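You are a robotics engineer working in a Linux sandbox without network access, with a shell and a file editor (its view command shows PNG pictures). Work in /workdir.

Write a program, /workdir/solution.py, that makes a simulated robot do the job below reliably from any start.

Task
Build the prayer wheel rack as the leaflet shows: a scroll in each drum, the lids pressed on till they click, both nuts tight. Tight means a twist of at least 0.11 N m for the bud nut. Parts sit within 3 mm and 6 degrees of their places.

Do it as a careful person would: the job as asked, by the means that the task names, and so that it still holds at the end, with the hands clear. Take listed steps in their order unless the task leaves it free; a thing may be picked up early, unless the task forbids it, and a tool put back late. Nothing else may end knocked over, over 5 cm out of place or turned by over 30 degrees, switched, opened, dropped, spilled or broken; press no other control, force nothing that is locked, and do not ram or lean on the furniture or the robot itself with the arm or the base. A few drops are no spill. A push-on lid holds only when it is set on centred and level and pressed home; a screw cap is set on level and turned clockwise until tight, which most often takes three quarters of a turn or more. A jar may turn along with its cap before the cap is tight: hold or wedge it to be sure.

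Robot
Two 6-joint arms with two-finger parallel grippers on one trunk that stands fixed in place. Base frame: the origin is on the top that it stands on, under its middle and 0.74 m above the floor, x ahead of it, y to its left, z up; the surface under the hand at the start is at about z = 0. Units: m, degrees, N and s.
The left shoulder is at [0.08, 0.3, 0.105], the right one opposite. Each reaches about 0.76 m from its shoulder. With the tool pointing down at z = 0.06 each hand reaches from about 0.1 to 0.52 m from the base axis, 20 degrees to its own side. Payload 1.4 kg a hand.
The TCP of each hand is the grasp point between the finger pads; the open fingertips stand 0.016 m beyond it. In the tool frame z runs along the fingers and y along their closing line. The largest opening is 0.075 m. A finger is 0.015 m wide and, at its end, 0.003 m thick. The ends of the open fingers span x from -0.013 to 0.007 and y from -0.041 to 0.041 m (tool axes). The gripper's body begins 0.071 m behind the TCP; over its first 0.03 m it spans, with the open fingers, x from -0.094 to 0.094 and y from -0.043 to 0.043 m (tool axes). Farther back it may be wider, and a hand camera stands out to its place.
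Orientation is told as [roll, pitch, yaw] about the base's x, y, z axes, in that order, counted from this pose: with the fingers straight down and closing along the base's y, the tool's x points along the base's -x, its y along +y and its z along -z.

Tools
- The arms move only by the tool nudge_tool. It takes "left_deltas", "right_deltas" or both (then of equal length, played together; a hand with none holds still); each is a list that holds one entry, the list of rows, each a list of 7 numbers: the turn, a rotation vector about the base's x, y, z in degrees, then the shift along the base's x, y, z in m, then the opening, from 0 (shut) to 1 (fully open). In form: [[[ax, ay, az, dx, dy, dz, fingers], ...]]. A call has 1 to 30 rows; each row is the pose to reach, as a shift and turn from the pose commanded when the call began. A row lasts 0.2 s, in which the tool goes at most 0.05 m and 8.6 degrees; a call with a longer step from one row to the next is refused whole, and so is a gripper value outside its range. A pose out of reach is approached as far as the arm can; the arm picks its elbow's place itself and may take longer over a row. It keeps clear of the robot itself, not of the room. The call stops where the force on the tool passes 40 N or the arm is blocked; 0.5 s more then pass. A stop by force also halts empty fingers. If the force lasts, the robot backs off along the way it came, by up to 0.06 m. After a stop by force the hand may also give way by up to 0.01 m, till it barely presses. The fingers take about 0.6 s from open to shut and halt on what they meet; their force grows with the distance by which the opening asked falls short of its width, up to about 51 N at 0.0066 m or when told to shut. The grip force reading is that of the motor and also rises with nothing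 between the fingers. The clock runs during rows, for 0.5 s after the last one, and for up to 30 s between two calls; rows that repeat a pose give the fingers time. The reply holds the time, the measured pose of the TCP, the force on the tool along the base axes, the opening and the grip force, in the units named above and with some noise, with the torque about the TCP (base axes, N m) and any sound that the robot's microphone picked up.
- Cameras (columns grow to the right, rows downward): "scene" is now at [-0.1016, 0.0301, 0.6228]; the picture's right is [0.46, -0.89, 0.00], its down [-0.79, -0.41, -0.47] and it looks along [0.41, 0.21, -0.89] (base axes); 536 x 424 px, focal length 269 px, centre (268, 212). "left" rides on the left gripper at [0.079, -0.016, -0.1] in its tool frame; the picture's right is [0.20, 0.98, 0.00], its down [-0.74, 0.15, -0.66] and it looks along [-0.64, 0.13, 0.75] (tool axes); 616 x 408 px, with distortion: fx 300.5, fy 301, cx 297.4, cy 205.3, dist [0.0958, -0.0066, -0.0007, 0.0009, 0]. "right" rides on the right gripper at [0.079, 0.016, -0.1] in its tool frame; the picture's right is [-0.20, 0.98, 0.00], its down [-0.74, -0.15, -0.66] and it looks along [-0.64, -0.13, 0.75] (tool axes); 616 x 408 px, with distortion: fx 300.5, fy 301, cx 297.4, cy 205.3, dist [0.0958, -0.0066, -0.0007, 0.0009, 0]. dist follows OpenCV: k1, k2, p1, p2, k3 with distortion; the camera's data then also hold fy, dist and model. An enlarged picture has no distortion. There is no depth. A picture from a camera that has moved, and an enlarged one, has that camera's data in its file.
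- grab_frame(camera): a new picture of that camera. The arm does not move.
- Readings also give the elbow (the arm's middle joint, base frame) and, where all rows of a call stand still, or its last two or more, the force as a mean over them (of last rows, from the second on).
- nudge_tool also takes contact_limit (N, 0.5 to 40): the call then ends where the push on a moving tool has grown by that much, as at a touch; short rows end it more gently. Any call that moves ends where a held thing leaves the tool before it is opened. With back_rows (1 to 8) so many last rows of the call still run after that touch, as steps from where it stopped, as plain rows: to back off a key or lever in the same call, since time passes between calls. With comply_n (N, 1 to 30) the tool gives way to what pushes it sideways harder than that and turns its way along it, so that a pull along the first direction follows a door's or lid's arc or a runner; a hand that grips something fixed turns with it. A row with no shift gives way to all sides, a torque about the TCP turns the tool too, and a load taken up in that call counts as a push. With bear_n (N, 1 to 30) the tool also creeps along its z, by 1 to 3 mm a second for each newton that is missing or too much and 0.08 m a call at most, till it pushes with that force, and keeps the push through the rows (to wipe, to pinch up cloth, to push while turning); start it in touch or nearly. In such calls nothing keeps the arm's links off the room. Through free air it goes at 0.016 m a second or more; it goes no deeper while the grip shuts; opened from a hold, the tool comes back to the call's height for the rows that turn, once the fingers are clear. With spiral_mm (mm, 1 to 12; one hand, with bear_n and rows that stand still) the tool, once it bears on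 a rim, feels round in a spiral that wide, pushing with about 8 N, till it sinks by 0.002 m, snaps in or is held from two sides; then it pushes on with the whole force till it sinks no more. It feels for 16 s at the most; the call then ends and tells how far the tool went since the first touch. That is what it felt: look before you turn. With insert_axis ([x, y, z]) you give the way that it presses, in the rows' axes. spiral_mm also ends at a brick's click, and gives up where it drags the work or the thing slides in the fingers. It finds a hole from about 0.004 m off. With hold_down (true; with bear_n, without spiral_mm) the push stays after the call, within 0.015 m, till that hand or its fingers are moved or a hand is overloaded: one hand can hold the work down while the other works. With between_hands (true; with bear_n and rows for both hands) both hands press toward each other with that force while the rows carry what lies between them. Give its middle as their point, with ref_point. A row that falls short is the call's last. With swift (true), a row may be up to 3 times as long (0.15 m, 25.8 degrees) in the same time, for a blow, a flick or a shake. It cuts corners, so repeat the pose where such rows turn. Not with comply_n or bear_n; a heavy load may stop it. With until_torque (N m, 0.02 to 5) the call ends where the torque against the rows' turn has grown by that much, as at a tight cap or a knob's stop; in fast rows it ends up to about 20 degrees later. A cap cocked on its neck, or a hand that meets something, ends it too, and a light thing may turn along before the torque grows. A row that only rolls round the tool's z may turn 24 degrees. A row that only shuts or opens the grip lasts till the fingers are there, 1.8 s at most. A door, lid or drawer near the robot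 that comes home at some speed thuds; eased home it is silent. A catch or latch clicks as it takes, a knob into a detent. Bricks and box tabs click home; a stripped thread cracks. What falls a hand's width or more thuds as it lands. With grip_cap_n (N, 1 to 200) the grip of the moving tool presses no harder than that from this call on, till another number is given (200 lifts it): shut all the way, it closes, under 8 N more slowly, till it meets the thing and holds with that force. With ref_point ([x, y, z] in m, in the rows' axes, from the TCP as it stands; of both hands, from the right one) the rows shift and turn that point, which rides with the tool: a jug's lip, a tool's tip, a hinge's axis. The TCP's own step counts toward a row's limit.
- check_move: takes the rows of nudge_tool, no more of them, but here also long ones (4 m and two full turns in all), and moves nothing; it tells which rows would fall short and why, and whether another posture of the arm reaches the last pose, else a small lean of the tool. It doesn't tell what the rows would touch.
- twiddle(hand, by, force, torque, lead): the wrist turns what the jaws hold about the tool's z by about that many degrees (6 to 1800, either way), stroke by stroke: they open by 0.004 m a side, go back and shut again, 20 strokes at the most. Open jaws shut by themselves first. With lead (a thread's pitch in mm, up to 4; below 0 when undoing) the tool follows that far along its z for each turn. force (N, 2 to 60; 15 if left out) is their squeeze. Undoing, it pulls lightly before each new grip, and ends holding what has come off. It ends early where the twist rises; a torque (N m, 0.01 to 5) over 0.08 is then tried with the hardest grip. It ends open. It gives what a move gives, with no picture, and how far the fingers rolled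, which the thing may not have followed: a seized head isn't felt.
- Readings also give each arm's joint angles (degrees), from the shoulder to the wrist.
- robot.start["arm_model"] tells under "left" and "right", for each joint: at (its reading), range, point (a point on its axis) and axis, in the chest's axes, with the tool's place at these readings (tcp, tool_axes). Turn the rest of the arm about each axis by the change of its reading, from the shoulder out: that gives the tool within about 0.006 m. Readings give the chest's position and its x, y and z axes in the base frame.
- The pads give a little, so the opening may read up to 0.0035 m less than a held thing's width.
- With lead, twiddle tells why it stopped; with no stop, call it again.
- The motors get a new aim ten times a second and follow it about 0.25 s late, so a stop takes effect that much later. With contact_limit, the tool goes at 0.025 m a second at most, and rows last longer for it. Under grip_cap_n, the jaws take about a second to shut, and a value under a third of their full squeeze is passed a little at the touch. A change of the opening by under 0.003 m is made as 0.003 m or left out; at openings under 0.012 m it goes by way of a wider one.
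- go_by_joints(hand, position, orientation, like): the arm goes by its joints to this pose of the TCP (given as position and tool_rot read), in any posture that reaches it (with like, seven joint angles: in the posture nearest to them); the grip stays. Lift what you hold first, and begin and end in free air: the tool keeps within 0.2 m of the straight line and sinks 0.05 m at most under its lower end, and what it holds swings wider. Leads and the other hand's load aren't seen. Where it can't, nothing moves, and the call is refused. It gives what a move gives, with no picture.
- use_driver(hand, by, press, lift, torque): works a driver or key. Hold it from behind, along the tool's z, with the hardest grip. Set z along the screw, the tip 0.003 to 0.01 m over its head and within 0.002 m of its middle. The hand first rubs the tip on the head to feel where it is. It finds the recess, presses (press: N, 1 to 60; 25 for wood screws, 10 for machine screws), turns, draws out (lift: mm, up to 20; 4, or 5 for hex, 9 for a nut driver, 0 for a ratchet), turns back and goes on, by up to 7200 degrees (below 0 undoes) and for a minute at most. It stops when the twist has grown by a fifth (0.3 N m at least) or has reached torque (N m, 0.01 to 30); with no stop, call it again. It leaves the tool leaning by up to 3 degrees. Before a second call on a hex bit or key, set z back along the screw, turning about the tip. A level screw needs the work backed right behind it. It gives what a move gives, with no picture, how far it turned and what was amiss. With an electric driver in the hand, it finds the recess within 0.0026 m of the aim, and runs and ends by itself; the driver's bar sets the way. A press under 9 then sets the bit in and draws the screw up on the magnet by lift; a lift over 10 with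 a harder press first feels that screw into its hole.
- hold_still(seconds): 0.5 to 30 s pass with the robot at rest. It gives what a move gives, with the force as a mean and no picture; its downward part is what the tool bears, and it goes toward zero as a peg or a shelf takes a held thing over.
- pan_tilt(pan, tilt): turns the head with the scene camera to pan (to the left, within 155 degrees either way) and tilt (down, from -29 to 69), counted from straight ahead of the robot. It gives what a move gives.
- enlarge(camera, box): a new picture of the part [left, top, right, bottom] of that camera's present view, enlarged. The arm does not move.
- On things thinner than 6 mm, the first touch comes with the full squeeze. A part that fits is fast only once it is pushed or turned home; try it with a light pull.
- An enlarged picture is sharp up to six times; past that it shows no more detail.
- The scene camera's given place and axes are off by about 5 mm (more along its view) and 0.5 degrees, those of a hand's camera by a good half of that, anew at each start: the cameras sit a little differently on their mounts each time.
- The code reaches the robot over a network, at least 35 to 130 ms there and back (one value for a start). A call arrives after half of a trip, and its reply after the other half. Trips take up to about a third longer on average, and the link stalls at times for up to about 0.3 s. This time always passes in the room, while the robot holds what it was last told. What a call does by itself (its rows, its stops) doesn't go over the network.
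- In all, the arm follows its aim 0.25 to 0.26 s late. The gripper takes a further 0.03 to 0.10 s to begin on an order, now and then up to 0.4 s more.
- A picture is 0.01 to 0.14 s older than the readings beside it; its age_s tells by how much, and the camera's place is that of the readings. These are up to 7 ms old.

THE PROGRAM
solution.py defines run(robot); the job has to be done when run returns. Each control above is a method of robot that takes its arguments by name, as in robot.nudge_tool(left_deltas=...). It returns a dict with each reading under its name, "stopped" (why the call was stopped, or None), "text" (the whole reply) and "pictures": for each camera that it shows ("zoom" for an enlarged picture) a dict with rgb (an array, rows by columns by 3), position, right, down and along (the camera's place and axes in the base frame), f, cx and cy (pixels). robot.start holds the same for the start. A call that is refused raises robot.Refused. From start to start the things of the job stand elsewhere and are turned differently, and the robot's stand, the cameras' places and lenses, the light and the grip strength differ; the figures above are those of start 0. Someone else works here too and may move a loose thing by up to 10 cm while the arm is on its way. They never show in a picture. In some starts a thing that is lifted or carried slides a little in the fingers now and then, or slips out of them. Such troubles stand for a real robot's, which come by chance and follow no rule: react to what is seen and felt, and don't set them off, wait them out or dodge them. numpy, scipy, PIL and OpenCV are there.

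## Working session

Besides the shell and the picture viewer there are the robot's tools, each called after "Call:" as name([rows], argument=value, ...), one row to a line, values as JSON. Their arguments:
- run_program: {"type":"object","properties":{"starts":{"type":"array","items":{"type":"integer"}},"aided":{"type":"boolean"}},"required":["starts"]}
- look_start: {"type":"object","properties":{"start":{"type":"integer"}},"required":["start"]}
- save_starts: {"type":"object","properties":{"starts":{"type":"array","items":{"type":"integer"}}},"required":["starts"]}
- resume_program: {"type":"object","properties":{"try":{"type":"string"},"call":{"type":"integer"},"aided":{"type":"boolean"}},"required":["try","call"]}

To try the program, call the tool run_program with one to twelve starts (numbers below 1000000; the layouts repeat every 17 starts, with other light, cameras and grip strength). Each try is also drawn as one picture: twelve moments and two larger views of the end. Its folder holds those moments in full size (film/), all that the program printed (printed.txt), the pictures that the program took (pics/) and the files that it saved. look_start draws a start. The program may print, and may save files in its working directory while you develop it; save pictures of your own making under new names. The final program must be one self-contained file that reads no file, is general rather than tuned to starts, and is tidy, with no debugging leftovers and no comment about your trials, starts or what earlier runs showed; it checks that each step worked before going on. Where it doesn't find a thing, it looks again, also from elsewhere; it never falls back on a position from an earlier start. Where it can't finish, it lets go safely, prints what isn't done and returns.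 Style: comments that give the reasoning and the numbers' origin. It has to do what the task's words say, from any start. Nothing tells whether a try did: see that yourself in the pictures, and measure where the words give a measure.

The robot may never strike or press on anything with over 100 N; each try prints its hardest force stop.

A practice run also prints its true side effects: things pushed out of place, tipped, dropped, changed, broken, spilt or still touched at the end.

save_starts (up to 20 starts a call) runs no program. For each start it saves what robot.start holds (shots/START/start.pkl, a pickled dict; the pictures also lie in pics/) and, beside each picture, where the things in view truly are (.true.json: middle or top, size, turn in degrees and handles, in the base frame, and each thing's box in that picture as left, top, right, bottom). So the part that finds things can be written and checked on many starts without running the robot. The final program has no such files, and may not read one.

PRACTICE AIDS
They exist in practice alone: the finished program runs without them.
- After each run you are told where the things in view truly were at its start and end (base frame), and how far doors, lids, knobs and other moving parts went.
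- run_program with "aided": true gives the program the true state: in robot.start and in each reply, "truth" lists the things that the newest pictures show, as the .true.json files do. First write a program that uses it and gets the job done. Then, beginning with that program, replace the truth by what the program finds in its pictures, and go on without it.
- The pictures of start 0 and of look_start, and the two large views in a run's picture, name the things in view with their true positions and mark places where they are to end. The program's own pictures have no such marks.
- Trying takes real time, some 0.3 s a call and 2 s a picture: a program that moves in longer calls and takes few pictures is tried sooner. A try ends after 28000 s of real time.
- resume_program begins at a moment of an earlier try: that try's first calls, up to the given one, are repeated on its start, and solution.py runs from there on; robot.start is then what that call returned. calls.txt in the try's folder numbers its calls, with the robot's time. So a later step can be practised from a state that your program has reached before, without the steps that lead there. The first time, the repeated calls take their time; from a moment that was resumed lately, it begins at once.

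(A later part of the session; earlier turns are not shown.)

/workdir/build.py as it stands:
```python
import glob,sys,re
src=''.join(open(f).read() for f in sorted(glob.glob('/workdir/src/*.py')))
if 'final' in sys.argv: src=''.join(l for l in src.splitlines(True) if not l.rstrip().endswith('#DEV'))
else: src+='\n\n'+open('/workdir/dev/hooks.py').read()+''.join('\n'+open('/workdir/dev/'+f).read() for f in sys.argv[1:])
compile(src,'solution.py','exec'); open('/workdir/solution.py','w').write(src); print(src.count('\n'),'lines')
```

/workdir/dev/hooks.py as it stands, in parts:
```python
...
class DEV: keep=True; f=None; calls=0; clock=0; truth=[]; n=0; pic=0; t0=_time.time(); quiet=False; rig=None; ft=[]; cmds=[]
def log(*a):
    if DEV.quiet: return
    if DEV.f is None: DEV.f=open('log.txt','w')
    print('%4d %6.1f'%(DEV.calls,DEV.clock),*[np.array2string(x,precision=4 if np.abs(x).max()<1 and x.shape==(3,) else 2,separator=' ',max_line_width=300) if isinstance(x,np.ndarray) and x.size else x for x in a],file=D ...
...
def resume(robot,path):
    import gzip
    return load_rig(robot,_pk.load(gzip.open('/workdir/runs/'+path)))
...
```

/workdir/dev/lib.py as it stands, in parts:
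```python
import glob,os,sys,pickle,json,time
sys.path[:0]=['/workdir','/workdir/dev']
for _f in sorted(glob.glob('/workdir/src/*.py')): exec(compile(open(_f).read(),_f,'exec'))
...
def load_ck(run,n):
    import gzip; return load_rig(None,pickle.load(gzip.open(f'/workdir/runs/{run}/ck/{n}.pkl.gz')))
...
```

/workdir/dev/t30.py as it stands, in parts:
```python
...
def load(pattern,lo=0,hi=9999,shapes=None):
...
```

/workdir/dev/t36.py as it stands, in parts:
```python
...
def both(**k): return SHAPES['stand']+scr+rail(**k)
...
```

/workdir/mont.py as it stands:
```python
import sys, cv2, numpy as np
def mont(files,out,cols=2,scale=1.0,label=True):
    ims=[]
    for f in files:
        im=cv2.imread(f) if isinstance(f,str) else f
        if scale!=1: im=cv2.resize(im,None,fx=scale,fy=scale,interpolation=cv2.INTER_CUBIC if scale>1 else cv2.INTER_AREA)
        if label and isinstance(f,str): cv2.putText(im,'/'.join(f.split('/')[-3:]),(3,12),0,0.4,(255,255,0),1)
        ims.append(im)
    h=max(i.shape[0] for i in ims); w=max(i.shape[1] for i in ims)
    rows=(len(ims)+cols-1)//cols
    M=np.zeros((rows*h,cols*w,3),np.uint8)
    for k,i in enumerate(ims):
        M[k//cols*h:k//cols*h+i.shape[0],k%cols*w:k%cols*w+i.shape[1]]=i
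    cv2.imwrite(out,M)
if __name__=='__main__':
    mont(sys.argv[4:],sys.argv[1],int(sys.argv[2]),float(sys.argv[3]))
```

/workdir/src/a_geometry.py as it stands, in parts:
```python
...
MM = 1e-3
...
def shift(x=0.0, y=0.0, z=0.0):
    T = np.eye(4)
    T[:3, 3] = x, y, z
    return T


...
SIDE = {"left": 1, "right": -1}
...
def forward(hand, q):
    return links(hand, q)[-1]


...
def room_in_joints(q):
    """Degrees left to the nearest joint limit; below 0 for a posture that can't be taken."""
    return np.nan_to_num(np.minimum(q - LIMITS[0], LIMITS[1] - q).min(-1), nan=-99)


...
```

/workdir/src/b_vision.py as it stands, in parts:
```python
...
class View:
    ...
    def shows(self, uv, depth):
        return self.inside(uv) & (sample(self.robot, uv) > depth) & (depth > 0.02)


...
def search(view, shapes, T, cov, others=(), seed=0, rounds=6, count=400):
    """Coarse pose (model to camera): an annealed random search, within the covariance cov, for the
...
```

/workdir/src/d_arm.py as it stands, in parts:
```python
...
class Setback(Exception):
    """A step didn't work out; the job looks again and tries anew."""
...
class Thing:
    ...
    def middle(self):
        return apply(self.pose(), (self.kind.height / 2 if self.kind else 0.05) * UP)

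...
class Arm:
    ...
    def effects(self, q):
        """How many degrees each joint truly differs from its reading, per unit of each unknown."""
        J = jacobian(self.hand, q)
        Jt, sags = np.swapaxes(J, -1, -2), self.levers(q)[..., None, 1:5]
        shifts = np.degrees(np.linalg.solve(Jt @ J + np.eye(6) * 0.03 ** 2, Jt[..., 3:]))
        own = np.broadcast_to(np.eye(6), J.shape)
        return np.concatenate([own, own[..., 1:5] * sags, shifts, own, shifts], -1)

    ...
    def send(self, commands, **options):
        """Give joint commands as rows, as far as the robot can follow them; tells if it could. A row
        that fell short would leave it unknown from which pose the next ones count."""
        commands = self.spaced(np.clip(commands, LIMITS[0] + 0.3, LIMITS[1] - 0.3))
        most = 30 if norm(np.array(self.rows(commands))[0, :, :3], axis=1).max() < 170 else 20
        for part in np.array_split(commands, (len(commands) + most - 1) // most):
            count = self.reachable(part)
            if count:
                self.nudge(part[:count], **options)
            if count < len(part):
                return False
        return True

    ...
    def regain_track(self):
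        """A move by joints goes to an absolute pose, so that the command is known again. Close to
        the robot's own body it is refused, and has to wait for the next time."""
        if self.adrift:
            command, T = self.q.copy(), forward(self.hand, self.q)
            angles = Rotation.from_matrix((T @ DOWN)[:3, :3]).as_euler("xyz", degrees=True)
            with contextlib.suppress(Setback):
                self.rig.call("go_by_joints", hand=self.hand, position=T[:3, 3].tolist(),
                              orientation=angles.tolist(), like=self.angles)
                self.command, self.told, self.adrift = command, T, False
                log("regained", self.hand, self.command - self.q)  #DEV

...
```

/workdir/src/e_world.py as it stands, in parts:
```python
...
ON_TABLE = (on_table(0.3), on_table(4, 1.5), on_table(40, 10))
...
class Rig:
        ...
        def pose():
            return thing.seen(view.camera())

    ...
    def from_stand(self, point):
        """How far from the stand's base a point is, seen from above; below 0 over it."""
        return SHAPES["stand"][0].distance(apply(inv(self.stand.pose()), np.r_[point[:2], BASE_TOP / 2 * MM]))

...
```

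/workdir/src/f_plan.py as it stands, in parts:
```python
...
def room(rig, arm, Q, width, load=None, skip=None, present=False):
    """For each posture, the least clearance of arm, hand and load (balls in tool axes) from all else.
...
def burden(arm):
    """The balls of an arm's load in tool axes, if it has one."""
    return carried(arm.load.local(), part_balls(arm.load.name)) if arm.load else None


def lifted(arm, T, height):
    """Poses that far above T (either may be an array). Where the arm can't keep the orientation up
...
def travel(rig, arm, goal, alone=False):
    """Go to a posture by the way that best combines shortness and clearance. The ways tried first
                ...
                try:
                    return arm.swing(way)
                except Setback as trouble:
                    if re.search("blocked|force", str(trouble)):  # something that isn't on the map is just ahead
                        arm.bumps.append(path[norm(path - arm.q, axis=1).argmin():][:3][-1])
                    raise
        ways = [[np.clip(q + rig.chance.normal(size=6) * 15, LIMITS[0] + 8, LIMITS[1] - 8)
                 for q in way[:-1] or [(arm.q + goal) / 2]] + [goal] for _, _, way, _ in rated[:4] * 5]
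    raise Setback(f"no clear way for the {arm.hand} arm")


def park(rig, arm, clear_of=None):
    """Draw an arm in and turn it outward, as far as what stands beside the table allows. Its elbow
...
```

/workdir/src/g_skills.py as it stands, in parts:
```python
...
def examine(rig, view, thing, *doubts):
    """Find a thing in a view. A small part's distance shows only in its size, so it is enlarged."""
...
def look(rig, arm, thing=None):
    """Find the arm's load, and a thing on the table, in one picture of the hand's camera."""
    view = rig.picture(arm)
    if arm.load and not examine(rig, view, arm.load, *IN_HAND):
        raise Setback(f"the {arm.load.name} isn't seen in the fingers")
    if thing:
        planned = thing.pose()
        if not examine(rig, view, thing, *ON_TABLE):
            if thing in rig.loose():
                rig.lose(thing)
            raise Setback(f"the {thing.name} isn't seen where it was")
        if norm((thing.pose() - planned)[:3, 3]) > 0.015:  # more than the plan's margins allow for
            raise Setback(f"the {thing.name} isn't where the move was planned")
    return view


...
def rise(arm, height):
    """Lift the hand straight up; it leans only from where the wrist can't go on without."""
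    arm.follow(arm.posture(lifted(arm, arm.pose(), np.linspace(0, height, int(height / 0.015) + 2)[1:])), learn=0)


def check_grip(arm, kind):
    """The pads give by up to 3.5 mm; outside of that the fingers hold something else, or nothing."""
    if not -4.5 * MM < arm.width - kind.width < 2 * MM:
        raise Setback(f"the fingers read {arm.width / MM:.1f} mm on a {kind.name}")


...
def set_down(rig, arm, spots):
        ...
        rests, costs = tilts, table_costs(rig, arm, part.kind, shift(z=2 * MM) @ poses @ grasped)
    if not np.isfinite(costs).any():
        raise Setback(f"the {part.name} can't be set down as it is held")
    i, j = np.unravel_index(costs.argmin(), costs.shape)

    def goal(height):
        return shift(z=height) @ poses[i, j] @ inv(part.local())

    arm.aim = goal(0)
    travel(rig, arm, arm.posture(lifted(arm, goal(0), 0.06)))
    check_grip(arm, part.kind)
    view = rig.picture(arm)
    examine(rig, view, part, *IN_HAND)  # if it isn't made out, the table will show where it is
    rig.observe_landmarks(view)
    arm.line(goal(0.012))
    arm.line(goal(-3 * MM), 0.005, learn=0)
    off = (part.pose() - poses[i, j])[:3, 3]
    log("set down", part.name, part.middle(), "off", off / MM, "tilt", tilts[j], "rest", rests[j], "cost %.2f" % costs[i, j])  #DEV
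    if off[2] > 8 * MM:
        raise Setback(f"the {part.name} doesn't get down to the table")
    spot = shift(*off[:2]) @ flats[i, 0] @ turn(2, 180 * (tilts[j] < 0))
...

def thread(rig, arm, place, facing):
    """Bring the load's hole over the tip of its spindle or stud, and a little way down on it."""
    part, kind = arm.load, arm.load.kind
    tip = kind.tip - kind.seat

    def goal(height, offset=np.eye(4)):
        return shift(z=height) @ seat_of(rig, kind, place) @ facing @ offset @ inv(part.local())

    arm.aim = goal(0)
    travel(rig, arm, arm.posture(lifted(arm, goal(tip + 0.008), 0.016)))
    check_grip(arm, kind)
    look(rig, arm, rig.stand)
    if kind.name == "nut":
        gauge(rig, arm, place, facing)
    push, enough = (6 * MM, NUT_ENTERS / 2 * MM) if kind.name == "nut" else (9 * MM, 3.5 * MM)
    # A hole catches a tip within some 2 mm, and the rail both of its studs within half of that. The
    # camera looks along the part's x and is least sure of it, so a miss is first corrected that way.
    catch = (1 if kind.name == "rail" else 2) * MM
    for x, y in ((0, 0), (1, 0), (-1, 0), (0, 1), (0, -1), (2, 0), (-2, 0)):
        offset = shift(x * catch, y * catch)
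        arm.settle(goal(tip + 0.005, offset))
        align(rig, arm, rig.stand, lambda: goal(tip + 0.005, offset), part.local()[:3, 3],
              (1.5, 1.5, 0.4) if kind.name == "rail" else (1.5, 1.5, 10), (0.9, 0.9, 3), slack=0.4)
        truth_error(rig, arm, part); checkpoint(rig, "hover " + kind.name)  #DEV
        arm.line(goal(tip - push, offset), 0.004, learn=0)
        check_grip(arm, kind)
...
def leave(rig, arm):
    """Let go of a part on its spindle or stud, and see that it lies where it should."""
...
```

```bash
cd /workdir && python - <<'E'
import sys; sys.path.insert(0,'/workdir/dev'); from ed import *
sub('d_arm','''            if count < len(part):
                return False''','''            if count < len(part):
                self.adrift = True  # it may be that the command isn't where it is taken to be
                return False''')
sub('d_arm','''            command, T = self.q.copy(), forward(self.hand, self.q)
''','''            command = self.q + max(36 - self.q[2], 0) * np.array([0, -0.5, 1, -0.5, 0, 0])  # 1 cm short of full reach
            T = forward(self.hand, command)
''')
sub('f_plan','''    raise Setback(f"no clear way for the {arm.hand} arm")''','''    arm.adrift = True
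    raise Setback(f"no clear way for the {arm.hand} arm")''')
sub('g_skills','''        planned = thing.pose()
        if not examine(rig, view, thing, *ON_TABLE):''','''        planned = thing.pose()
        # The rail leaves so little to be seen of the stand under it that a wide search would go astray.
        covered = arm.load and arm.load.name == "rail" and rig.from_stand(arm.load.middle()) < 0
        if not examine(rig, view, thing, *ON_TABLE[:2 if covered else 3]):''')
sub('g_skills','''    arm.aim = goal(0)
    travel(rig, arm, arm.posture(lifted(arm, goal(tip + 0.008), 0.016)))
    check_grip(arm, kind)''','''    arm.aim = goal(0)
    if kind.name == "rail":
        peek(rig, arm, goal(tip + 0.008))
    travel(rig, arm, arm.posture(lifted(arm, goal(tip + 0.008), 0.016)))
    check_grip(arm, kind)''')
sub('g_skills','''def thread(rig, arm, place, facing):''','''def peek(rig, arm, over):
    """Look at the stand from beside this pose, in which the rail would hide it. From 6 cm off, on
    the side on which the camera sits, the whole width of its base shows."""
    Q = arm.posture(lifted(arm, np.array([over @ shift(y=y * SIDE[arm.hand]) for y in (0.06, -0.06)]), 0.016))
    Q = Q[room_in_joints(Q) > 2]
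    for posture in Q[room(rig, arm, Q, arm.width, burden(arm)) > 0.01][:1]:
        travel(rig, arm, posture)
        check_grip(arm, arm.load.kind)
        look(rig, arm, rig.stand)


def thread(rig, arm, place, facing):''')
E
cat > dev/t93.py <<'E'
exec(open('/workdir/dev/lib.py').read())
DEV.quiet=True
for run in sorted(glob.glob('/workdir/runs/03[1-6]*')):
    ns=[int(l.split()[0]) for l in open(run+'/log.txt') if 'CHECKPOINT hover rail' in l]
    for n in ns[:1]+ns[7:8]:
        rig=load_ck(run.split('/')[-1],n); arm=[a for a in rig.arms if a.load][0]
        over=shift(z=0.003)@arm.pose()
        Q = arm.posture(lifted(arm, np.array([over @ shift(y=y * SIDE[arm.hand]) for y in (0.06, -0.06,0)]), 0.016))
        ok=room_in_joints(Q)>2; r=np.full(3,np.nan); r[ok]=room(rig,arm,Q[ok],arm.width,burden(arm))
        ways=[]
        k=np.flatnonzero(r[:2]>0.01)
        if len(k):
            arm.q=arm.command=Q[k[0]]; arm.here=arm.effects(arm.q); arm.reachable=len; arm.swing=lambda w: ways.append(len(w))
            travel(rig,arm,Q[2],alone=True)
        print(run[-12:],n,room_in_joints(Q).round(),r,ways)
E
OMP_NUM_THREADS=1 python dev/t93.py
```

```text
031_start154 789 [ 7. 21. 16.] [0.05  0.052 0.022] [2]
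031_start156 749 [5. 3. 6.] [0.052 0.052 0.024] [2]
031_start159 723 [7. 6. 5.] [0.052 0.053 0.024] [2]
031_start160 994 [13. 19. 17.] [0.054 0.052 0.025] [2]
031_start186 755 [12. 10.  5.] [0.051 0.05  0.024] [2]
032_start185 734 [9. 6. 6.] [0.053 0.052 0.026] [2]
033_start163 691 [16. 26. 19.] [0.042 0.052 0.024] [2]
033_start164 685 [18. 28. 24.] [0.053 0.054 0.026] [2]
033_start166 714 [6. 7. 3.] [0.051 0.053 0.023] [1]
033_start167 763 [4. 3. 6.] [0.043 0.052 0.017] [3]
033_start174 780 [36. 26. 27.] [0.053 0.052 0.027] [2]
035_start195 1066 [17. 10. 12.] [0.054 0.05  0.025] [2]
035_start195 1164 [16.  8. 10.] [0.052 0.052 0.025] [2]
036_start187 718 [6. 6. 6.] [0.053 0.054 0.026] [2]
036_start189 696 [4. 5. 6.] [0.044 0.052 0.018] [3]
036_start189 845 [24. 31. 21.] [0.049 0.051 0.025] [2]
036_start192 780 [4. 5. 4.] [0.052 0.049 0.022] [2]
036_start196 787 [8. 4. 7.] [0.053 0.037 0.025] [2]
036_start198 738 [18. 29. 25.] [0.053 0.053 0.025] [2]
036_start203 833 [11. 10.  5.] [0.053 0.05  0.024] [2]
```

```bash
cd /workdir && cat > dev/x_sync.py <<'E'
def run(robot):
    rig=resume(robot,'RUN/ck/CALL.pkl.gz')
    arm=rig.arms[0]; kind=arm.load.kind
    leave(rig,arm); rise(arm, max(kind.tip - kind.seat, kind.height) - kind.low + 0.025)
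    park(rig,arm); log('PARKED',arm.q)
E
./res 036_start189 898 x_sync.py
```

```text
2593 lines
```

Call:
resume_program(try="036_start189", call=898, aided=true)

```text
start 189: the program ran to its end; ended at 674 s after 8 calls; force stops 0; side effects: none; picture: runs/038_start189/film.png
truly, at the start (base frame, m): wheel stand middle [0.29, -0.23, 0.066], turned -90.0 degrees; bearing bush middle [0.08, -0.088, 0.005], turned 145.0 degrees; wheel drum middle [0.129, -0.163, 0.024], turned 11.0 degrees; paper scroll middle [0.398, -0.124, 0.019], turned 126.0 degrees; bearing bush middle [0.374, 0.187, 0.005], turned -33.0 degrees; wheel drum middle [0.242, -0.011, 0.024], turned 130.0 degrees; paper scroll middle [0.334, -0.604, 0.019], turned 180.0 degrees; bearing bush middle [0.412, -0.23, 0.005], turned 46.0 degrees; wheel drum middle [0.349, -0.507, 0.024], turned -57.0 degrees; paper scroll middle [0.317, -0.43, 0.019], turned -20.0 degrees; top rail middle [0.202, -0.236, 0.008], turned -85.0 degrees; drum lid middle [0.184, 0.106, 0.013], turned 73.0 degrees; drum lid middle [0.037, -0.56, 0.013], turned -60.0 degrees; drum lid middle [0.163, -0.574, 0.013], turned -35.0 degrees; bud nut middle [0.315, 0.106, 0.014], turned 118.0 degrees; leaflet middle [0.575, -0.248, 0.133], turned -98.0 degrees
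truly, at the end (base frame, m): wheel stand middle [0.29, -0.23, 0.066], turned -90.0 degrees; wheel drum middle [0.29, -0.306, 0.059], turned 54.0 degrees; wheel drum middle [0.29, -0.23, 0.059], turned 65.0 degrees; wheel drum middle [0.29, -0.154, 0.059], turned 45.0 degrees; top rail middle [0.291, -0.23, 0.114], turned -90.0 degrees; drum lid middle [0.29, -0.23, 0.09], turned 7.0 degrees; drum lid middle [0.29, -0.306, 0.09], turned 30.0 degrees; drum lid middle [0.29, -0.154, 0.09], turned 66.0 degrees; bud nut middle [0.315, 0.106, 0.014], turned 118.0 degrees; bud nut middle [0.201, -0.419, 0.014], turned 89.0 degrees
```

```bash
cd /workdir && grep -v " fit " runs/038_start189/log.txt | cut -c1-200; for r in runs/036_start{196,203,192}; do echo $r; grep -B6 "SETBACK" $r/log.txt | grep -v follow | cut -c1-170 | tail -6; done; grep "threaded nut\|gauge" runs/036_start203/log.txt | cut -c1-120
```

```text
 900  665.6 SEATED rail 0 True [  0.09  -0.   104.18]
 900  665.6 ERR rail view 0.6 lat -1.0 up -2.1 dist 167 | z -2.2 true [ 291. -230.  114.]  stand [0.29, -0.23, 0.066] -90.0
 901  665.6 SHORT left 5 [-58.7   46.1   35.37  66.38 -21.17 -23.82] left hand would fall short: row 4 (row 4: the arm can't take that pose from this posture; short by 0.005 m and 0.0 degrees; no clea
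 902  667.4 follow left miss [ -0.1    6.84 -13.12   6.79   0.5    0.19] mm [ 4.13 -6.21  0.52] way [ 0.  1. -1.  1.  0.  0.] CUT
 903  668.3 TEXT go_by_joints 
 903  668.3 regained left [-0.4  -2.95  0.7  -2.25  0.5   0.2 ]
 903  668.3 travel left try 0 rows 27 room 0.027 [0.   0.08] [ 15.   -16.38  99.02  75.37  -0.    -0.  ]
 906  674.0 follow left miss [ 0.5   0.38  0.58  0.63  0.   -0.1 ] mm [-3.92  1.08 -4.77] way [ 1.  1.  1.  1. -1. -1.] 
 906  674.0 PARKED [ 15.5 -16.   99.6  76.    0.   -0.1]
runs/036_start196
 229  175.0 travel left try 0 rows 16 room 0.039 [0.02 0.04] [ 37.55 -26.41 129.04  59.84  11.83  31.45]
 233  182.0 fit drum left BAD share 0.14 n 206 maha 0.2 d [ 0.03  0.1   0.03 -0.44  1.09 -0.12] sd [0.2714 0.5029 0.5231] f 300 swell -0.06
 233  182.0 fit drum left BAD share 0.15 n 206 maha 0.1 d [ 0.04  0.05  0.   -0.49  0.87 -0.12] sd [0.2656 0.5027 0.5148] f 300 swell -0.03
 233  182.0 fit drum left BAD share 0.31 n 152 maha 8.4 d [-0.07 -0.15  0.16 80.2  82.07  0.94] sd [0.65 1.32 0.99] f 300 swell 0.03
 233  182.0 lost drum [0.2103 0.4291 0.024 ]
 233  182.0 SETBACK the drum isn't seen where it was 
runs/036_start203
1003  739.1 threaded nut -2 0 [-0.01 -0.76 -0.12 -4.84  0.14  0.74]
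1003  739.1 ERR nut view -0.5 lat 0.4 up -0.4 dist 136 | z -0.1 true [ 364. -148.  145.]  stand [0.456, -0.239, 0.066] -47.0
1006  740.7 fit nut right OK share 0.72 n 59 maha 1.1 d [-0.02 -0.11 -0.   -0.01 -0.19  0.1 ] sd [0.2461 0.1112 0.2015] f 300 swell 0.17
1007  740.7 fit nut right OK share 0.71 n 61 maha 2.2 d [ 0.04  0.09 -0.   -0.05  0.22 -0.05] sd [0.2139 0.08   0.173 ] f 896 swell 0.05
1007  740.7 fit stand right OK share 0.68 n 216 maha 0.7 d [-0.13  0.04  0.07  0.27 -0.91  0.41] sd [0.2555 0.1806 0.1836] f 300 swell -0.36
1007  740.7 SETBACK the nut didn't go onto the tip 
runs/036_start192
 112   77.6 travel left try 0 rows 20 room 0.019 [0.04 0.02] [ 77.09 -20.1  134.5   39.61   9.91  17.63]
 116   88.5 fit bush left BAD share 0.06 n 81 maha 0.1 d [-0.07  0.02  0.   -0.21 -0.63 -0.56] sd [0.5  1.96 1.83] f 300 swell 0.00
 116   88.5 fit bush left BAD share 0.06 n 81 maha 0.0 d [-0.06  0.01 -0.   -0.2  -0.63 -0.52] sd [0.54 2.21 2.08] f 300 swell 0.00
 116   88.5 fit bush left BAD share 0.06 n 81 maha 0.0 d [-0.04  0.    0.   -0.18 -0.81 -0.38] sd [0.6  2.57 2.43] f 300 swell 0.00
 116   88.5 lost bush [0.0856 0.5576 0.0045]
 116   88.5 SETBACK the bush isn't seen where it was 
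 873  676.0 gauge [-0.12  0.03  0.09 -1.59 -0.91  1.31]
 873  676.0 gauged [-0.11  0.11  0.05 -0.19 -1.12  0.17] [-0.0172 -0.0253 -0.0274]
 883  681.5 threaded nut 0 0 [ 0.29 -0.62  0.12  0.36 -0.37 -0.8 ]
 903  691.1 threaded nut 1 0 [-0.02 -0.97  0.09  3.73  0.12  0.62]
 923  700.6 threaded nut -1 0 [ 0.01 -0.96 -0.1  -2.13  1.    0.42]
 943  710.1 threaded nut 0 1 [ 0.07 -0.33  0.01  1.28  2.83  0.08]
 963  719.7 threaded nut 0 -1 [-0.11 -0.77 -0.15  0.07 -2.76  0.89]
 983  729.3 threaded nut 2 0 [ 0.13 -0.73 -0.03  6.36 -0.31  0.56]
1003  739.1 threaded nut -2 0 [-0.01 -0.76 -0.12 -4.84  0.14  0.74]
1040  764.3 gauge [-0.52 -1.16 -0.31 -0.42  0.88  0.67]
1040  764.3 gauged [-0.41 -0.76 -0.32  0.18  0.79  0.1 ] [-0.0186 -0.0303 -0.0305]
1054  772.0 threaded nut 0 0 [ 0.39 -0.67 -0.23  1.07  0.65 -4.02]
1329 1075.4 gauge [ 0.36 -0.85 -0.01  2.58 -0.35  0.61]
1329 1075.4 gauged [ 0.36 -0.49 -0.02  3.54 -0.52  0.19] [-0.0185 -0.0388 -0.0331]
1351 1087.6 threaded nut 0 0 [-0.1  -0.59  0.32  3.14  0.31  0.38]
1379 1101.6 threaded nut 1 0 [ 0.17  0.61 -0.22  2.44  0.11 -3.86]
```

```bash
cd /workdir && python - <<'E'
import glob,re,numpy as np,collections
for kind in ('nut','lid','scroll','drum','bush'):
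    C=collections.Counter(); T=collections.Counter()
    for f in sorted(glob.glob('runs/03[0-6]*/log.txt')+glob.glob('runs/02[8-9]*/log.txt')):
        for l in open(f):
            m=re.search(r'threaded %s (\S+) (\S+) \[(.*?)\]'%kind,l)
            if m:
                e=np.array(m[3].split(),float); T[m[1],m[2]]+=1; C[m[1],m[2]]+= e[5]<(-1.9 if kind=='nut' else -3.5)
    print(kind,[(k,int(C[k]),T[k]) for k in T])
E
```

```text
nut [(('0', '0'), 39, 45), (('2', '0'), 0, 3), (('-2', '0'), 1, 3), (('0', '2'), 1, 1), (('1', '0'), 2, 4), (('-1', '0'), 1, 2), (('0', '1'), 0, 1), (('0', '-1'), 0, 1)]
lid [(('0', '0'), 72, 72)]
scroll [(('0', '0'), 71, 72), (('2', '0'), 1, 1)]
drum [(('0', '0'), 70, 72), (('2', '0'), 0, 1), (('-2', '0'), 1, 1), (('1', '0'), 0, 1), (('-1', '0'), 0, 1), (('0', '1'), 1, 1)]
bush [(('0', '0'), 69, 72), (('2', '0'), 1, 2), (('-2', '0'), 1, 1), (('1', '0'), 1, 1)]
```

```bash
cd /workdir && python - <<'E'
import sys; sys.path.insert(0,'/workdir/dev'); from ed import *
sub('g_skills','''    # A hole catches a tip within some 2 mm, and the rail both of its studs within half of that. The
    # camera looks along the part's x and is least sure of it, so a miss is first corrected that way.
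    catch = (1 if kind.name == "rail" else 2) * MM''','''    # A hole catches a spindle's point within some 2 mm; the studs are blunter, and the rail needs both.
    # The camera looks along the part's x and is least sure of it, so a miss is first corrected that way.
    catch = {"rail": 1, "nut": 1.5}.get(kind.name, 2) * MM''')
E
cp -r src bak/src_038; python build.py
```

```text
2587 lines
```

Call:
run_program(starts=[199,208,212,219,220,205,206,207,210,211,214,217], aided=true)

```text
start 199: the simulator could not run this start; take another

start 208: the program ran to its end; ended at 1587 s after 1430 calls; force stops 0; side effects: none; picture: runs/039_start208/film.png
truly, at the start (base frame, m): wheel stand middle [0.362, -0.205, 0.066], turned -47.0 degrees; bearing bush middle [0.387, -0.111, 0.005], turned -160.0 degrees; wheel drum middle [0.16, -0.015, 0.024], turned -84.0 degrees; paper scroll middle [0.074, 0.072, 0.019], turned 55.0 degrees; wheel drum middle [0.013, -0.175, 0.024], turned -52.0 degrees; paper scroll middle [0.301, -0.39, 0.019], turned -20.0 degrees; wheel drum middle [0.752, -0.379, 0.024], turned 121.0 degrees; paper scroll middle [0.48, -0.173, 0.019], turned -163.0 degrees; top rail middle [0.31, -0.276, 0.008], turned 136.0 degrees; drum lid middle [0.077, -0.058, 0.013], turned 176.0 degrees; drum lid middle [0.658, -0.226, 0.013], turned 98.0 degrees; drum lid middle [0.571, -0.5, 0.013], turned -127.0 degrees; bud nut middle [0.243, -0.036, 0.014], turned 117.0 degrees; bud nut middle [0.656, -0.537, 0.014], turned -126.0 degrees; lid middle [0.194, 0.421, 0.065], turned -45.0 degrees; beeswax tin middle [0.194, 0.421, 0.035], turned -45.0 degrees
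truly, at the end (base frame, m): wheel stand middle [0.361, -0.206, 0.066], turned -48.0 degrees; wheel drum middle [0.413, -0.262, 0.059], turned -167.0 degrees; wheel drum middle [0.311, -0.15, 0.059], turned -63.0 degrees; wheel drum middle [0.362, -0.206, 0.059], turned 152.0 degrees; top rail middle [0.362, -0.205, 0.114], turned 132.0 degrees; drum lid middle [0.311, -0.15, 0.09], turned 130.0 degrees; drum lid middle [0.413, -0.262, 0.09], turned 86.0 degrees; drum lid middle [0.362, -0.206, 0.09], turned -93.0 degrees; bud nut middle [0.275, -0.111, 0.135], turned 112.0 degrees; bud nut middle [0.448, -0.3, 0.135], turned -111.0 degrees
The rack is built.

start 212: the program ran to its end; ended at 1851 s after 1667 calls; force stops 0; side effects: none; picture: runs/039_start212/film.png
truly, at the start (base frame, m): wheel stand middle [0.44, -0.235, 0.066], turned -49.0 degrees; bearing bush middle [0.43, -0.105, 0.005], turned 169.0 degrees; wheel drum middle [-0.072, -0.083, 0.024], turned -138.0 degrees; paper scroll middle [0.029, -0.142, 0.019], turned 66.0 degrees; bearing bush middle [0.404, -0.021, 0.005], turned -45.0 degrees; wheel drum middle [0.179, -0.06, 0.024], turned -73.0 degrees; paper scroll middle [0.583, -0.437, 0.019], turned 102.0 degrees; bearing bush middle [0.505, -0.418, 0.005], turned -164.0 degrees; wheel drum middle [0.668, -0.67, 0.024], turned 79.0 degrees; paper scroll middle [0.513, -0.482, 0.019], turned 47.0 degrees; top rail middle [0.275, -0.387, 0.008], turned 10.0 degrees; drum lid middle [0.257, 0.112, 0.013], turned 32.0 degrees; drum lid middle [0.684, -0.543, 0.013], turned -97.0 degrees; drum lid middle [0.652, -0.311, 0.013], turned -178.0 degrees; bud nut middle [0.271, -0.112, 0.014], turned 104.0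 degrees; bud nut middle [0.419, -0.426, 0.014], turned 46.0 degrees
truly, at the end (base frame, m): wheel stand middle [0.44, -0.235, 0.066], turned -49.0 degrees; bearing bush middle [0.44, -0.235, 0.031], turned -179.0 degrees; wheel drum middle [0.441, -0.235, 0.059], turned 119.0 degrees; bearing bush middle [0.39, -0.177, 0.031], turned 25.0 degrees; wheel drum middle [0.391, -0.178, 0.059], turned -146.0 degrees; bearing bush middle [0.49, -0.292, 0.031], turned 177.0 degrees; wheel drum middle [0.49, -0.292, 0.059], turned 121.0 degrees; top rail middle [0.441, -0.236, 0.114], turned -49.0 degrees; drum lid middle [0.391, -0.178, 0.09], turned -4.0 degrees; drum lid middle [0.49, -0.292, 0.09], turned -73.0 degrees; drum lid middle [0.441, -0.235, 0.09], turned -141.0 degrees; bud nut middle [0.356, -0.139, 0.135], turned 59.0 degrees; bud nut middle [0.524, -0.331, 0.135], turned 106.0 degrees; lid middle [0.265, 0.35, 0.065], turned -45.0 degrees; beeswax tin middle [0.265, 0.35, 0.035], turned -45.0 degrees
bush: the right arm stopped: stopped in row 6 (right hand): the held thing left the tool; the commanded pose is now the measured one
drum: the right arm stopped: stopped in row 6 (right hand): the held thing left the tool; the commanded pose is now the measured one
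nut: the right arm stopped: stopped in row 6 (right hand): the held thing left the tool; the commanded pose is now the measured one
The rack is built.

start 219: the program ran to its end; ended at 2828 s after 2765 calls; force stops 1, the hardest at 40 N; side effects: none; picture: runs/039_start219/film.png
truly, at the start (base frame, m): wheel stand middle [0.386, -0.192, 0.066], turned -45.0 degrees; bearing bush middle [0.193, -0.055, 0.005], turned 122.0 degrees; wheel drum middle [0.121, 0.048, 0.024], turned -47.0 degrees; paper scroll middle [0.005, 0.161, 0.019], turned 179.0 degrees; bearing bush middle [0.323, 0.079, 0.005], turned 7.0 degrees; wheel drum middle [0.079, -0.059, 0.024], turned 157.0 degrees; paper scroll middle [0.355, -0.483, 0.019], turned -104.0 degrees; bearing bush middle [0.176, -0.128, 0.005], turned -146.0 degrees; wheel drum middle [0.659, -0.18, 0.024], turned -155.0 degrees; paper scroll middle [0.627, -0.549, 0.019], turned -25.0 degrees; top rail middle [0.28, -0.303, 0.008], turned -18.0 degrees; drum lid middle [0.242, -0.019, 0.013], turned -51.0 degrees; drum lid middle [0.403, -0.039, 0.013], turned 99.0 degrees; drum lid middle [0.536, -0.389, 0.013], turned 148.0 degrees; bud nut middle [0.313, 0.02, 0.014], turned -55.0 degrees; bud nut middle [0.567, -0.316, 0.014], turned -97.0 degrees
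truly, at the end (base frame, m): wheel stand middle [0.386, -0.192, 0.066], turned -45.0 degrees; wheel drum middle [0.386, -0.192, 0.059], turned -108.0 degrees; wheel drum middle [0.44, -0.246, 0.059], turned 76.0 degrees; wheel drum middle [0.332, -0.139, 0.059], turned -140.0 degrees; top rail middle [0.388, -0.191, 0.127], turned -46.0 degrees; drum lid middle [0.332, -0.139, 0.09], turned -72.0 degrees; drum lid middle [0.386, -0.192, 0.09], turned 114.0 degrees; drum lid middle [0.44, -0.246, 0.09], turned 176.0 degrees; bud nut middle [0.272, 0.062, 0.014], turned -55.0 degrees
bush: the bush isn't seen where it was
drum: the drum isn't seen where it was
drum: the drum isn't seen where it was
scroll: the left arm stopped: stopped in row 6 (left hand): the arm was blocked (forearm on something outside); the commanded pose is now the measured one
scroll: the left arm stopped: stopped in row 10 (left hand): the arm was blocked (forearm on something outside); the commanded pose is now the measured one
rail: the rail sticks above its seat
rail: the left arm fell short
rail: the rail sticks above its seat
rail: the rail isn't seen on its seat
rail: no rail is to be found
rail: no rail is to be found
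rail: no rail is to be found
rail: no rail is to be found
rail: no rail is to be found
rail: no rail is to be found
rail: the stand isn't seen where it was
rail: the stand isn't seen where it was
rail: no rail is to be found
rail: no rail is to be found
rail: the stand isn't seen where it was
rail: the stand isn't seen where it was
rail: no rail is to be found
rail: no rail is to be found
rail: no rail is to be found
rail: the stand isn't seen where it was
rail: no rail is to be found
rail: no rail is to be found
rail: the stand isn't seen where it was
rail: the stand isn't seen where it was
Not done: 1 x rail, 2 x nut

start 220: the simulator could not run this start; take another

start 205: the program ran to its end; ended at 1757 s after 1487 calls; force stops 0; side effects: none; picture: runs/039_start205/film.png
truly, at the start (base frame, m): wheel stand middle [0.276, 0.07, 0.066], turned -90.0 degrees; bearing bush middle [0.35, 0.047, 0.005], turned -91.0 degrees; wheel drum middle [0.201, 0.335, 0.024], turned -49.0 degrees; paper scroll middle [0.401, 0.543, 0.019], turned 147.0 degrees; bearing bush middle [0.118, 0.113, 0.005], turned 10.0 degrees; wheel drum middle [0.11, 0.483, 0.024], turned 135.0 degrees; paper scroll middle [0.273, -0.276, 0.019], turned 119.0 degrees; bearing bush middle [0.126, -0.015, 0.005], turned -129.0 degrees; wheel drum middle [0.198, -0.161, 0.024], turned 4.0 degrees; paper scroll middle [0.202, -0.349, 0.019], turned 65.0 degrees; top rail middle [0.195, 0.059, 0.008], turned -89.0 degrees; drum lid middle [0.375, 0.128, 0.013], turned -180.0 degrees; drum lid middle [0.334, -0.166, 0.013], turned -34.0 degrees; drum lid middle [0.517, -0.254, 0.013], turned -170.0 degrees; bud nut middle [0.408, 0.439, 0.014],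 turned -23.0 degrees; bud nut middle [0.403, -0.193, 0.014], turned -98.0 degrees
truly, at the end (base frame, m): wheel stand middle [0.276, 0.07, 0.066], turned -90.0 degrees; wheel drum middle [0.276, 0.07, 0.059], turned -162.0 degrees; wheel drum middle [0.276, 0.146, 0.059], turned -39.0 degrees; wheel drum middle [0.277, -0.006, 0.059], turned 10.0 degrees; top rail middle [0.276, 0.07, 0.114], turned -90.0 degrees; drum lid middle [0.276, 0.146, 0.09], turned -150.0 degrees; drum lid middle [0.276, 0.07, 0.09], turned -2.0 degrees; drum lid middle [0.277, -0.006, 0.09], turned -117.0 degrees; bud nut middle [0.277, -0.058, 0.135], turned -77.0 degrees; lid middle [0.545, -0.53, 0.104], turned -90.0 degrees; cinnabar jar middle [0.545, -0.53, 0.054], turned -90.0 degrees
lid: the right arm stopped: stopped in row 5 (right hand): the held thing left the tool; the commanded pose is now the measured one
rail: the rail sticks above its seat
The rack is built.

start 206: the simulator could not run this start; take another

start 207: the simulator could not run this start; take another

start 210: the program ran to its end; ended at 1513 s after 1373 calls; force stops 0; side effects: none; picture: runs/039_start210/film.png
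truly, at the start (base frame, m): wheel stand middle [0.286, 0.299, 0.066], turned 88.0 degrees; wheel drum middle [0.136, 0.473, 0.024], turned -77.0 degrees; paper scroll middle [0.332, 0.558, 0.019], turned 88.0 degrees; bearing bush middle [0.386, 0.272, 0.005], turned -137.0 degrees; wheel drum middle [0.152, 0.616, 0.024], turned -127.0 degrees; paper scroll middle [0.098, -0.084, 0.019], turned 154.0 degrees; bearing bush middle [0.218, -0.292, 0.005], turned 11.0 degrees; wheel drum middle [0.134, 0.2, 0.024], turned -73.0 degrees; paper scroll middle [0.527, -0.006, 0.019], turned 176.0 degrees; top rail middle [0.204, 0.269, 0.008], turned -91.0 degrees; drum lid middle [0.402, 0.347, 0.013], turned -139.0 degrees; drum lid middle [0.269, -0.084, 0.013], turned -16.0 degrees; drum lid middle [0.102, 0.016, 0.013], turned 156.0 degrees; bud nut middle [0.222, 0.677, 0.014], turned -19.0 degrees; bud nut middle [0.222, 0.041, 0.014], turned -24.0 degrees; lid middle [0.545, -0.33, 0.104], turned -90.0 degrees
truly, at the end (base frame, m): wheel stand middle [0.285, 0.299, 0.066], turned 88.0 degrees; wheel drum middle [0.286, 0.299, 0.059], turned -168.0 degrees; wheel drum middle [0.288, 0.375, 0.059], turned -147.0 degrees; wheel drum middle [0.282, 0.223, 0.059], turned -165.0 degrees; top rail middle [0.285, 0.299, 0.114], turned -92.0 degrees; drum lid middle [0.288, 0.375, 0.09], turned -157.0 degrees; drum lid middle [0.282, 0.223, 0.09], turned 36.0 degrees; drum lid middle [0.286, 0.299, 0.09], turned -98.0 degrees; bud nut middle [0.29, 0.427, 0.135], turned -70.0 degrees; bud nut middle [0.281, 0.171, 0.135], turned -19.0 degrees; leaflet middle [0.554, 0.378, 0.133], turned -90.0 degrees
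rail: the left arm stopped: stopped in row 4 (left hand): the held thing left the tool; the commanded pose is now the measured one
The rack is built.

start 211: the program ran to its end; ended at 1970 s after 1855 calls; force stops 0; side effects: none; picture: runs/039_start211/film.png
truly, at the start (base frame, m): wheel stand middle [0.29, 0.07, 0.066], turned -90.0 degrees; bearing bush middle [0.411, 0.181, 0.005], turned 57.0 degrees; wheel drum middle [0.225, 0.287, 0.024], turned -46.0 degrees; paper scroll middle [0.355, 0.516, 0.019], turned -108.0 degrees; wheel drum middle [0.394, 0.416, 0.024], turned -16.0 degrees; paper scroll middle [0.096, -0.003, 0.019], turned -134.0 degrees; bearing bush middle [0.078, 0.11, 0.005], turned 67.0 degrees; wheel drum middle [0.293, -0.256, 0.024], turned -133.0 degrees; paper scroll middle [0.389, -0.018, 0.019], turned -66.0 degrees; top rail middle [0.198, -0.033, 0.008], turned -86.0 degrees; drum lid middle [0.034, -0.114, 0.013], turned -3.0 degrees; drum lid middle [0.364, -0.136, 0.013], turned 174.0 degrees; bud nut middle [0.2, 0.166, 0.014], turned -111.0 degrees; bud nut middle [0.409, -0.277, 0.014], turned 114.0 degrees; lid middle [0.635, -0.43, 0.104], turned -90.0 degrees; lid middle [0.545, -0.53, 0.104], turned -90.0 degrees
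truly, at the end (base frame, m): wheel stand middle [0.29, 0.07, 0.066], turned -90.0 degrees; wheel drum middle [0.29, 0.146, 0.059], turned -149.0 degrees; wheel drum middle [0.29, -0.006, 0.059], turned -106.0 degrees; wheel drum middle [0.29, 0.07, 0.059], turned -67.0 degrees; top rail middle [0.29, 0.069, 0.114], turned -90.0 degrees; drum lid middle [0.29, 0.146, 0.09], turned 179.0 degrees; drum lid middle [0.29, -0.006, 0.09], turned -20.0 degrees; drum lid middle [0.29, 0.07, 0.09], turned -157.0 degrees; bud nut middle [0.29, 0.198, 0.135], turned -55.0 degrees; bud nut middle [0.29, -0.058, 0.135], turned 148.0 degrees; lid middle [0.545, -0.53, 0.104], turned -90.0 degrees; cinnabar jar middle [0.545, -0.53, 0.054], turned -90.0 degrees; lid middle [0.585, 0.61, 0.065], turned -90.0 degrees
rail: the rail sticks above its seat
rail: the rail isn't seen where it was
rail: the rail isn't seen where it was
rail: the rail isn't seen where it was
rail: the rail isn't seen where it was
rail: the rail isn't seen where it was
rail: the rail isn't seen where it was
The rack is built.

start 214: the simulator could not run this start; take another

start 217: the simulator could not run this start; take another
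```

```bash
cd /workdir; ls runs | grep 039; for r in 205 211 219; do echo == $r; grep "threaded rail\|SEATED rail\|ERR rail\|SETBACK\|held rail\|put_on rail\|grip rail" runs/039_start$r/log.txt | awk '/held rail/{p=1} p' | cut -c1-150 | head -22; done
```

```text
039_start199
039_start205
039_start206
039_start207
039_start208
039_start210
039_start211
039_start212
039_start214
039_start217
039_start219
039_start220
== 205
 766  854.4 held rail [0.39 0.1  0.23 0.06 0.04 0.57]
 766  854.4 put_on rail 0 facing 0 drop 0.0 cost 0.48
 780  867.5 ERR rail view 2.9 lat -0.5 up -0.6 dist 139 | z -1.7 true [276.  68. 145.]  stand [0.276, 0.07, 0.066] -90.0
 783  870.2 threaded rail 0 0 [-0.4  -0.86 -0.13  2.35 -1.09 -2.92]
 783  870.2 ERR rail view 3.0 lat 0.8 up -1.2 dist 139 | z -2.3 true [278.  70. 138.]  stand [0.276, 0.07, 0.066] -90.0
 792  877.9 ERR rail view 2.9 lat 0.1 up -0.4 dist 139 | z -1.6 true [276.  68. 146.]  stand [0.276, 0.07, 0.066] -90.0
 795  880.7 threaded rail 1 0 [-0.21  0.92  0.29  1.66  0.63 -4.62]
 795  880.7 ERR rail view 3.4 lat 0.6 up -0.6 dist 139 | z -2.0 true [276.  69. 136.]  stand [0.276, 0.07, 0.066] -90.0
 799  884.3 SEATED rail 0 True [  0.42  -1.53 117.59]
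 799  884.3 ERR rail view 2.1 lat -1.2 up -1.1 dist 139 | z -1.8 true [276.  70. 127.]  stand [0.276, 0.07, 0.066] -90.0
 799  884.3 SETBACK the rail sticks above its seat 
 844  928.0 grip rail 0.0298
 848  931.7 SEATED rail 0 True [ -0.06  -0.08 106.04]
 848  931.7 ERR rail view 0.1 lat 0.3 up -0.3 dist 139 | z -0.3 true [276.  70. 114.]  stand [0.276, 0.07, 0.066] -90.0
== 211
 762  820.3 held rail [-0.21  0.25  0.01 -1.56  0.07  1.51]
 762  820.3 put_on rail 0 facing 1 drop 0.0 cost 0.50
 776  833.3 ERR rail view -2.9 lat 1.6 up -0.4 dist 137 | z 1.3 true [289.  68. 142.]  stand [0.29, 0.07, 0.066] -90.0
 779  835.9 threaded rail 0 0 [ 1.37 -0.15  0.02 -0.66  1.09  0.93]
 779  835.9 ERR rail view -2.3 lat 1.4 up 0.4 dist 137 | z 1.6 true [289.  69. 138.]  stand [0.29, 0.07, 0.066] -90.0
 785  840.7 ERR rail view -2.2 lat 1.4 up -0.2 dist 137 | z 1.0 true [289.  67. 143.]  stand [0.29, 0.07, 0.066] -90.0
 788  843.4 threaded rail 1 0 [ 1.27 -0.21 -0.13  1.1   0.83  1.22]
 788  843.4 ERR rail view -2.0 lat 2.2 up -0.3 dist 137 | z 0.9 true [288.  67. 139.]  stand [0.29, 0.07, 0.066] -90.0
 794  848.2 ERR rail view -2.4 lat 1.7 up 0.0 dist 137 | z 1.4 true [288.  69. 143.]  stand [0.29, 0.07, 0.066] -90.0
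 797  850.8 threaded rail -1 0 [ 0.59  3.24  0.27 -2.51  0.6  -4.96]
 797  850.8 ERR rail view -2.6 lat 2.1 up 0.3 dist 137 | z 1.7 true [288.  70. 132.]  stand [0.29, 0.07, 0.066] -90.0
 801  855.6 SEATED rail 0 True [ -0.04   0.22 119.01]
 801  855.6 ERR rail view -0.0 lat 0.5 up -0.4 dist 137 | z -0.4 true [289.  69. 127.]  stand [0.29, 0.07, 0.066] -90.0
 801  855.6 SETBACK the rail sticks above its seat 
 873  917.4 SETBACK the rail isn't seen where it was 
 944  979.5 SETBACK the rail isn't seen where it was 
1013 1035.6 SETBACK the rail isn't seen where it was 
1079 1087.0 SETBACK the rail isn't seen where it was 
1147 1142.0 SETBACK the rail isn't seen where it was 
1218 1198.0 SETBACK the rail isn't seen where it was 
1295 1257.2 grip rail 0.0295
1299 1261.0 SEATED rail 0 True [  0.06  -0.04 106.86]
== 219
 772  873.5 held rail [-0.35  0.17  0.19 -1.06 -0.18  0.93]
 772  873.5 put_on rail 0 facing 1 drop 0.0 cost 1.15
 786  885.0 ERR rail view -0.5 lat -1.8 up 0.3 dist 139 | z 0.5 true [ 388. -191.  143.]  stand [0.386, -0.192, 0.066] -45.0
 789  887.5 threaded rail 0 0 [ 0.43  1.22  0.11 -1.09 -0.02 -2.9 ]
 789  887.5 ERR rail view 0.1 lat -0.7 up -0.3 dist 139 | z -0.3 true [ 386. -191.  136.]  stand [0.386, -0.192, 0.066] -45.0
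 798  894.9 ERR rail view 0.1 lat -1.0 up 0.4 dist 139 | z 0.2 true [ 388. -192.  144.]  stand [0.386, -0.192, 0.066] -45.0
 801  897.5 threaded rail 1 0 [ 1.17 -0.33 -0.15  1.1  -0.58  0.45]
 801  897.5 ERR rail view -0.3 lat -0.6 up -0.0 dist 139 | z 0.1 true [ 387. -193.  139.]  stand [0.386, -0.192, 0.066] -45.0
 810  904.6 ERR rail view -0.2 lat -1.0 up 0.2 dist 138 | z 0.3 true [ 386. -190.  144.]  stand [0.386, -0.192, 0.066] -45.0
 813  907.3 threaded rail -1 0 [ 0.63  1.55  0.   -1.38 -0.51 -3.21]
 813  907.3 ERR rail view -0.5 lat -1.2 up 0.2 dist 138 | z 0.4 true [ 386. -191.  135.]  stand [0.386, -0.192, 0.066] -45.0
 819  912.4 ERR rail view -0.0 lat -1.2 up 0.4 dist 138 | z 0.4 true [ 388. -190.  144.]  stand [0.386, -0.192, 0.066] -45.0
 822  915.1 threaded rail 0 1 [ 0.85  2.16 -0.12 -0.43  0.47 -5.01]
 822  915.1 ERR rail view 0.2 lat -0.9 up -0.3 dist 138 | z -0.4 true [ 387. -191.  134.]  stand [0.386, -0.192, 0.066] -45.0
 826  920.0 SEATED rail 0 True [  0.06  -0.9  118.48]
 826  920.0 ERR rail view 0.6 lat -1.0 up -0.7 dist 137 | z -0.9 true [ 388. -191.  127.]  stand [0.386, -0.192, 0.066] -45.0
 826  920.0 SETBACK the rail sticks above its seat 
 840  940.0 SETBACK the left arm fell short 
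 865  973.6 grip rail 0.0298
 869  978.1 SEATED rail 0 True [ -0.1   -1.59 117.87]
 869  978.1 ERR rail view 1.3 lat 0.0 up -1.0 dist 141 | z -1.5 true [ 388. -191.  127.]  stand [0.386, -0.192, 0.066] -45.0
 869  978.1 SETBACK the rail sticks above its seat 
```

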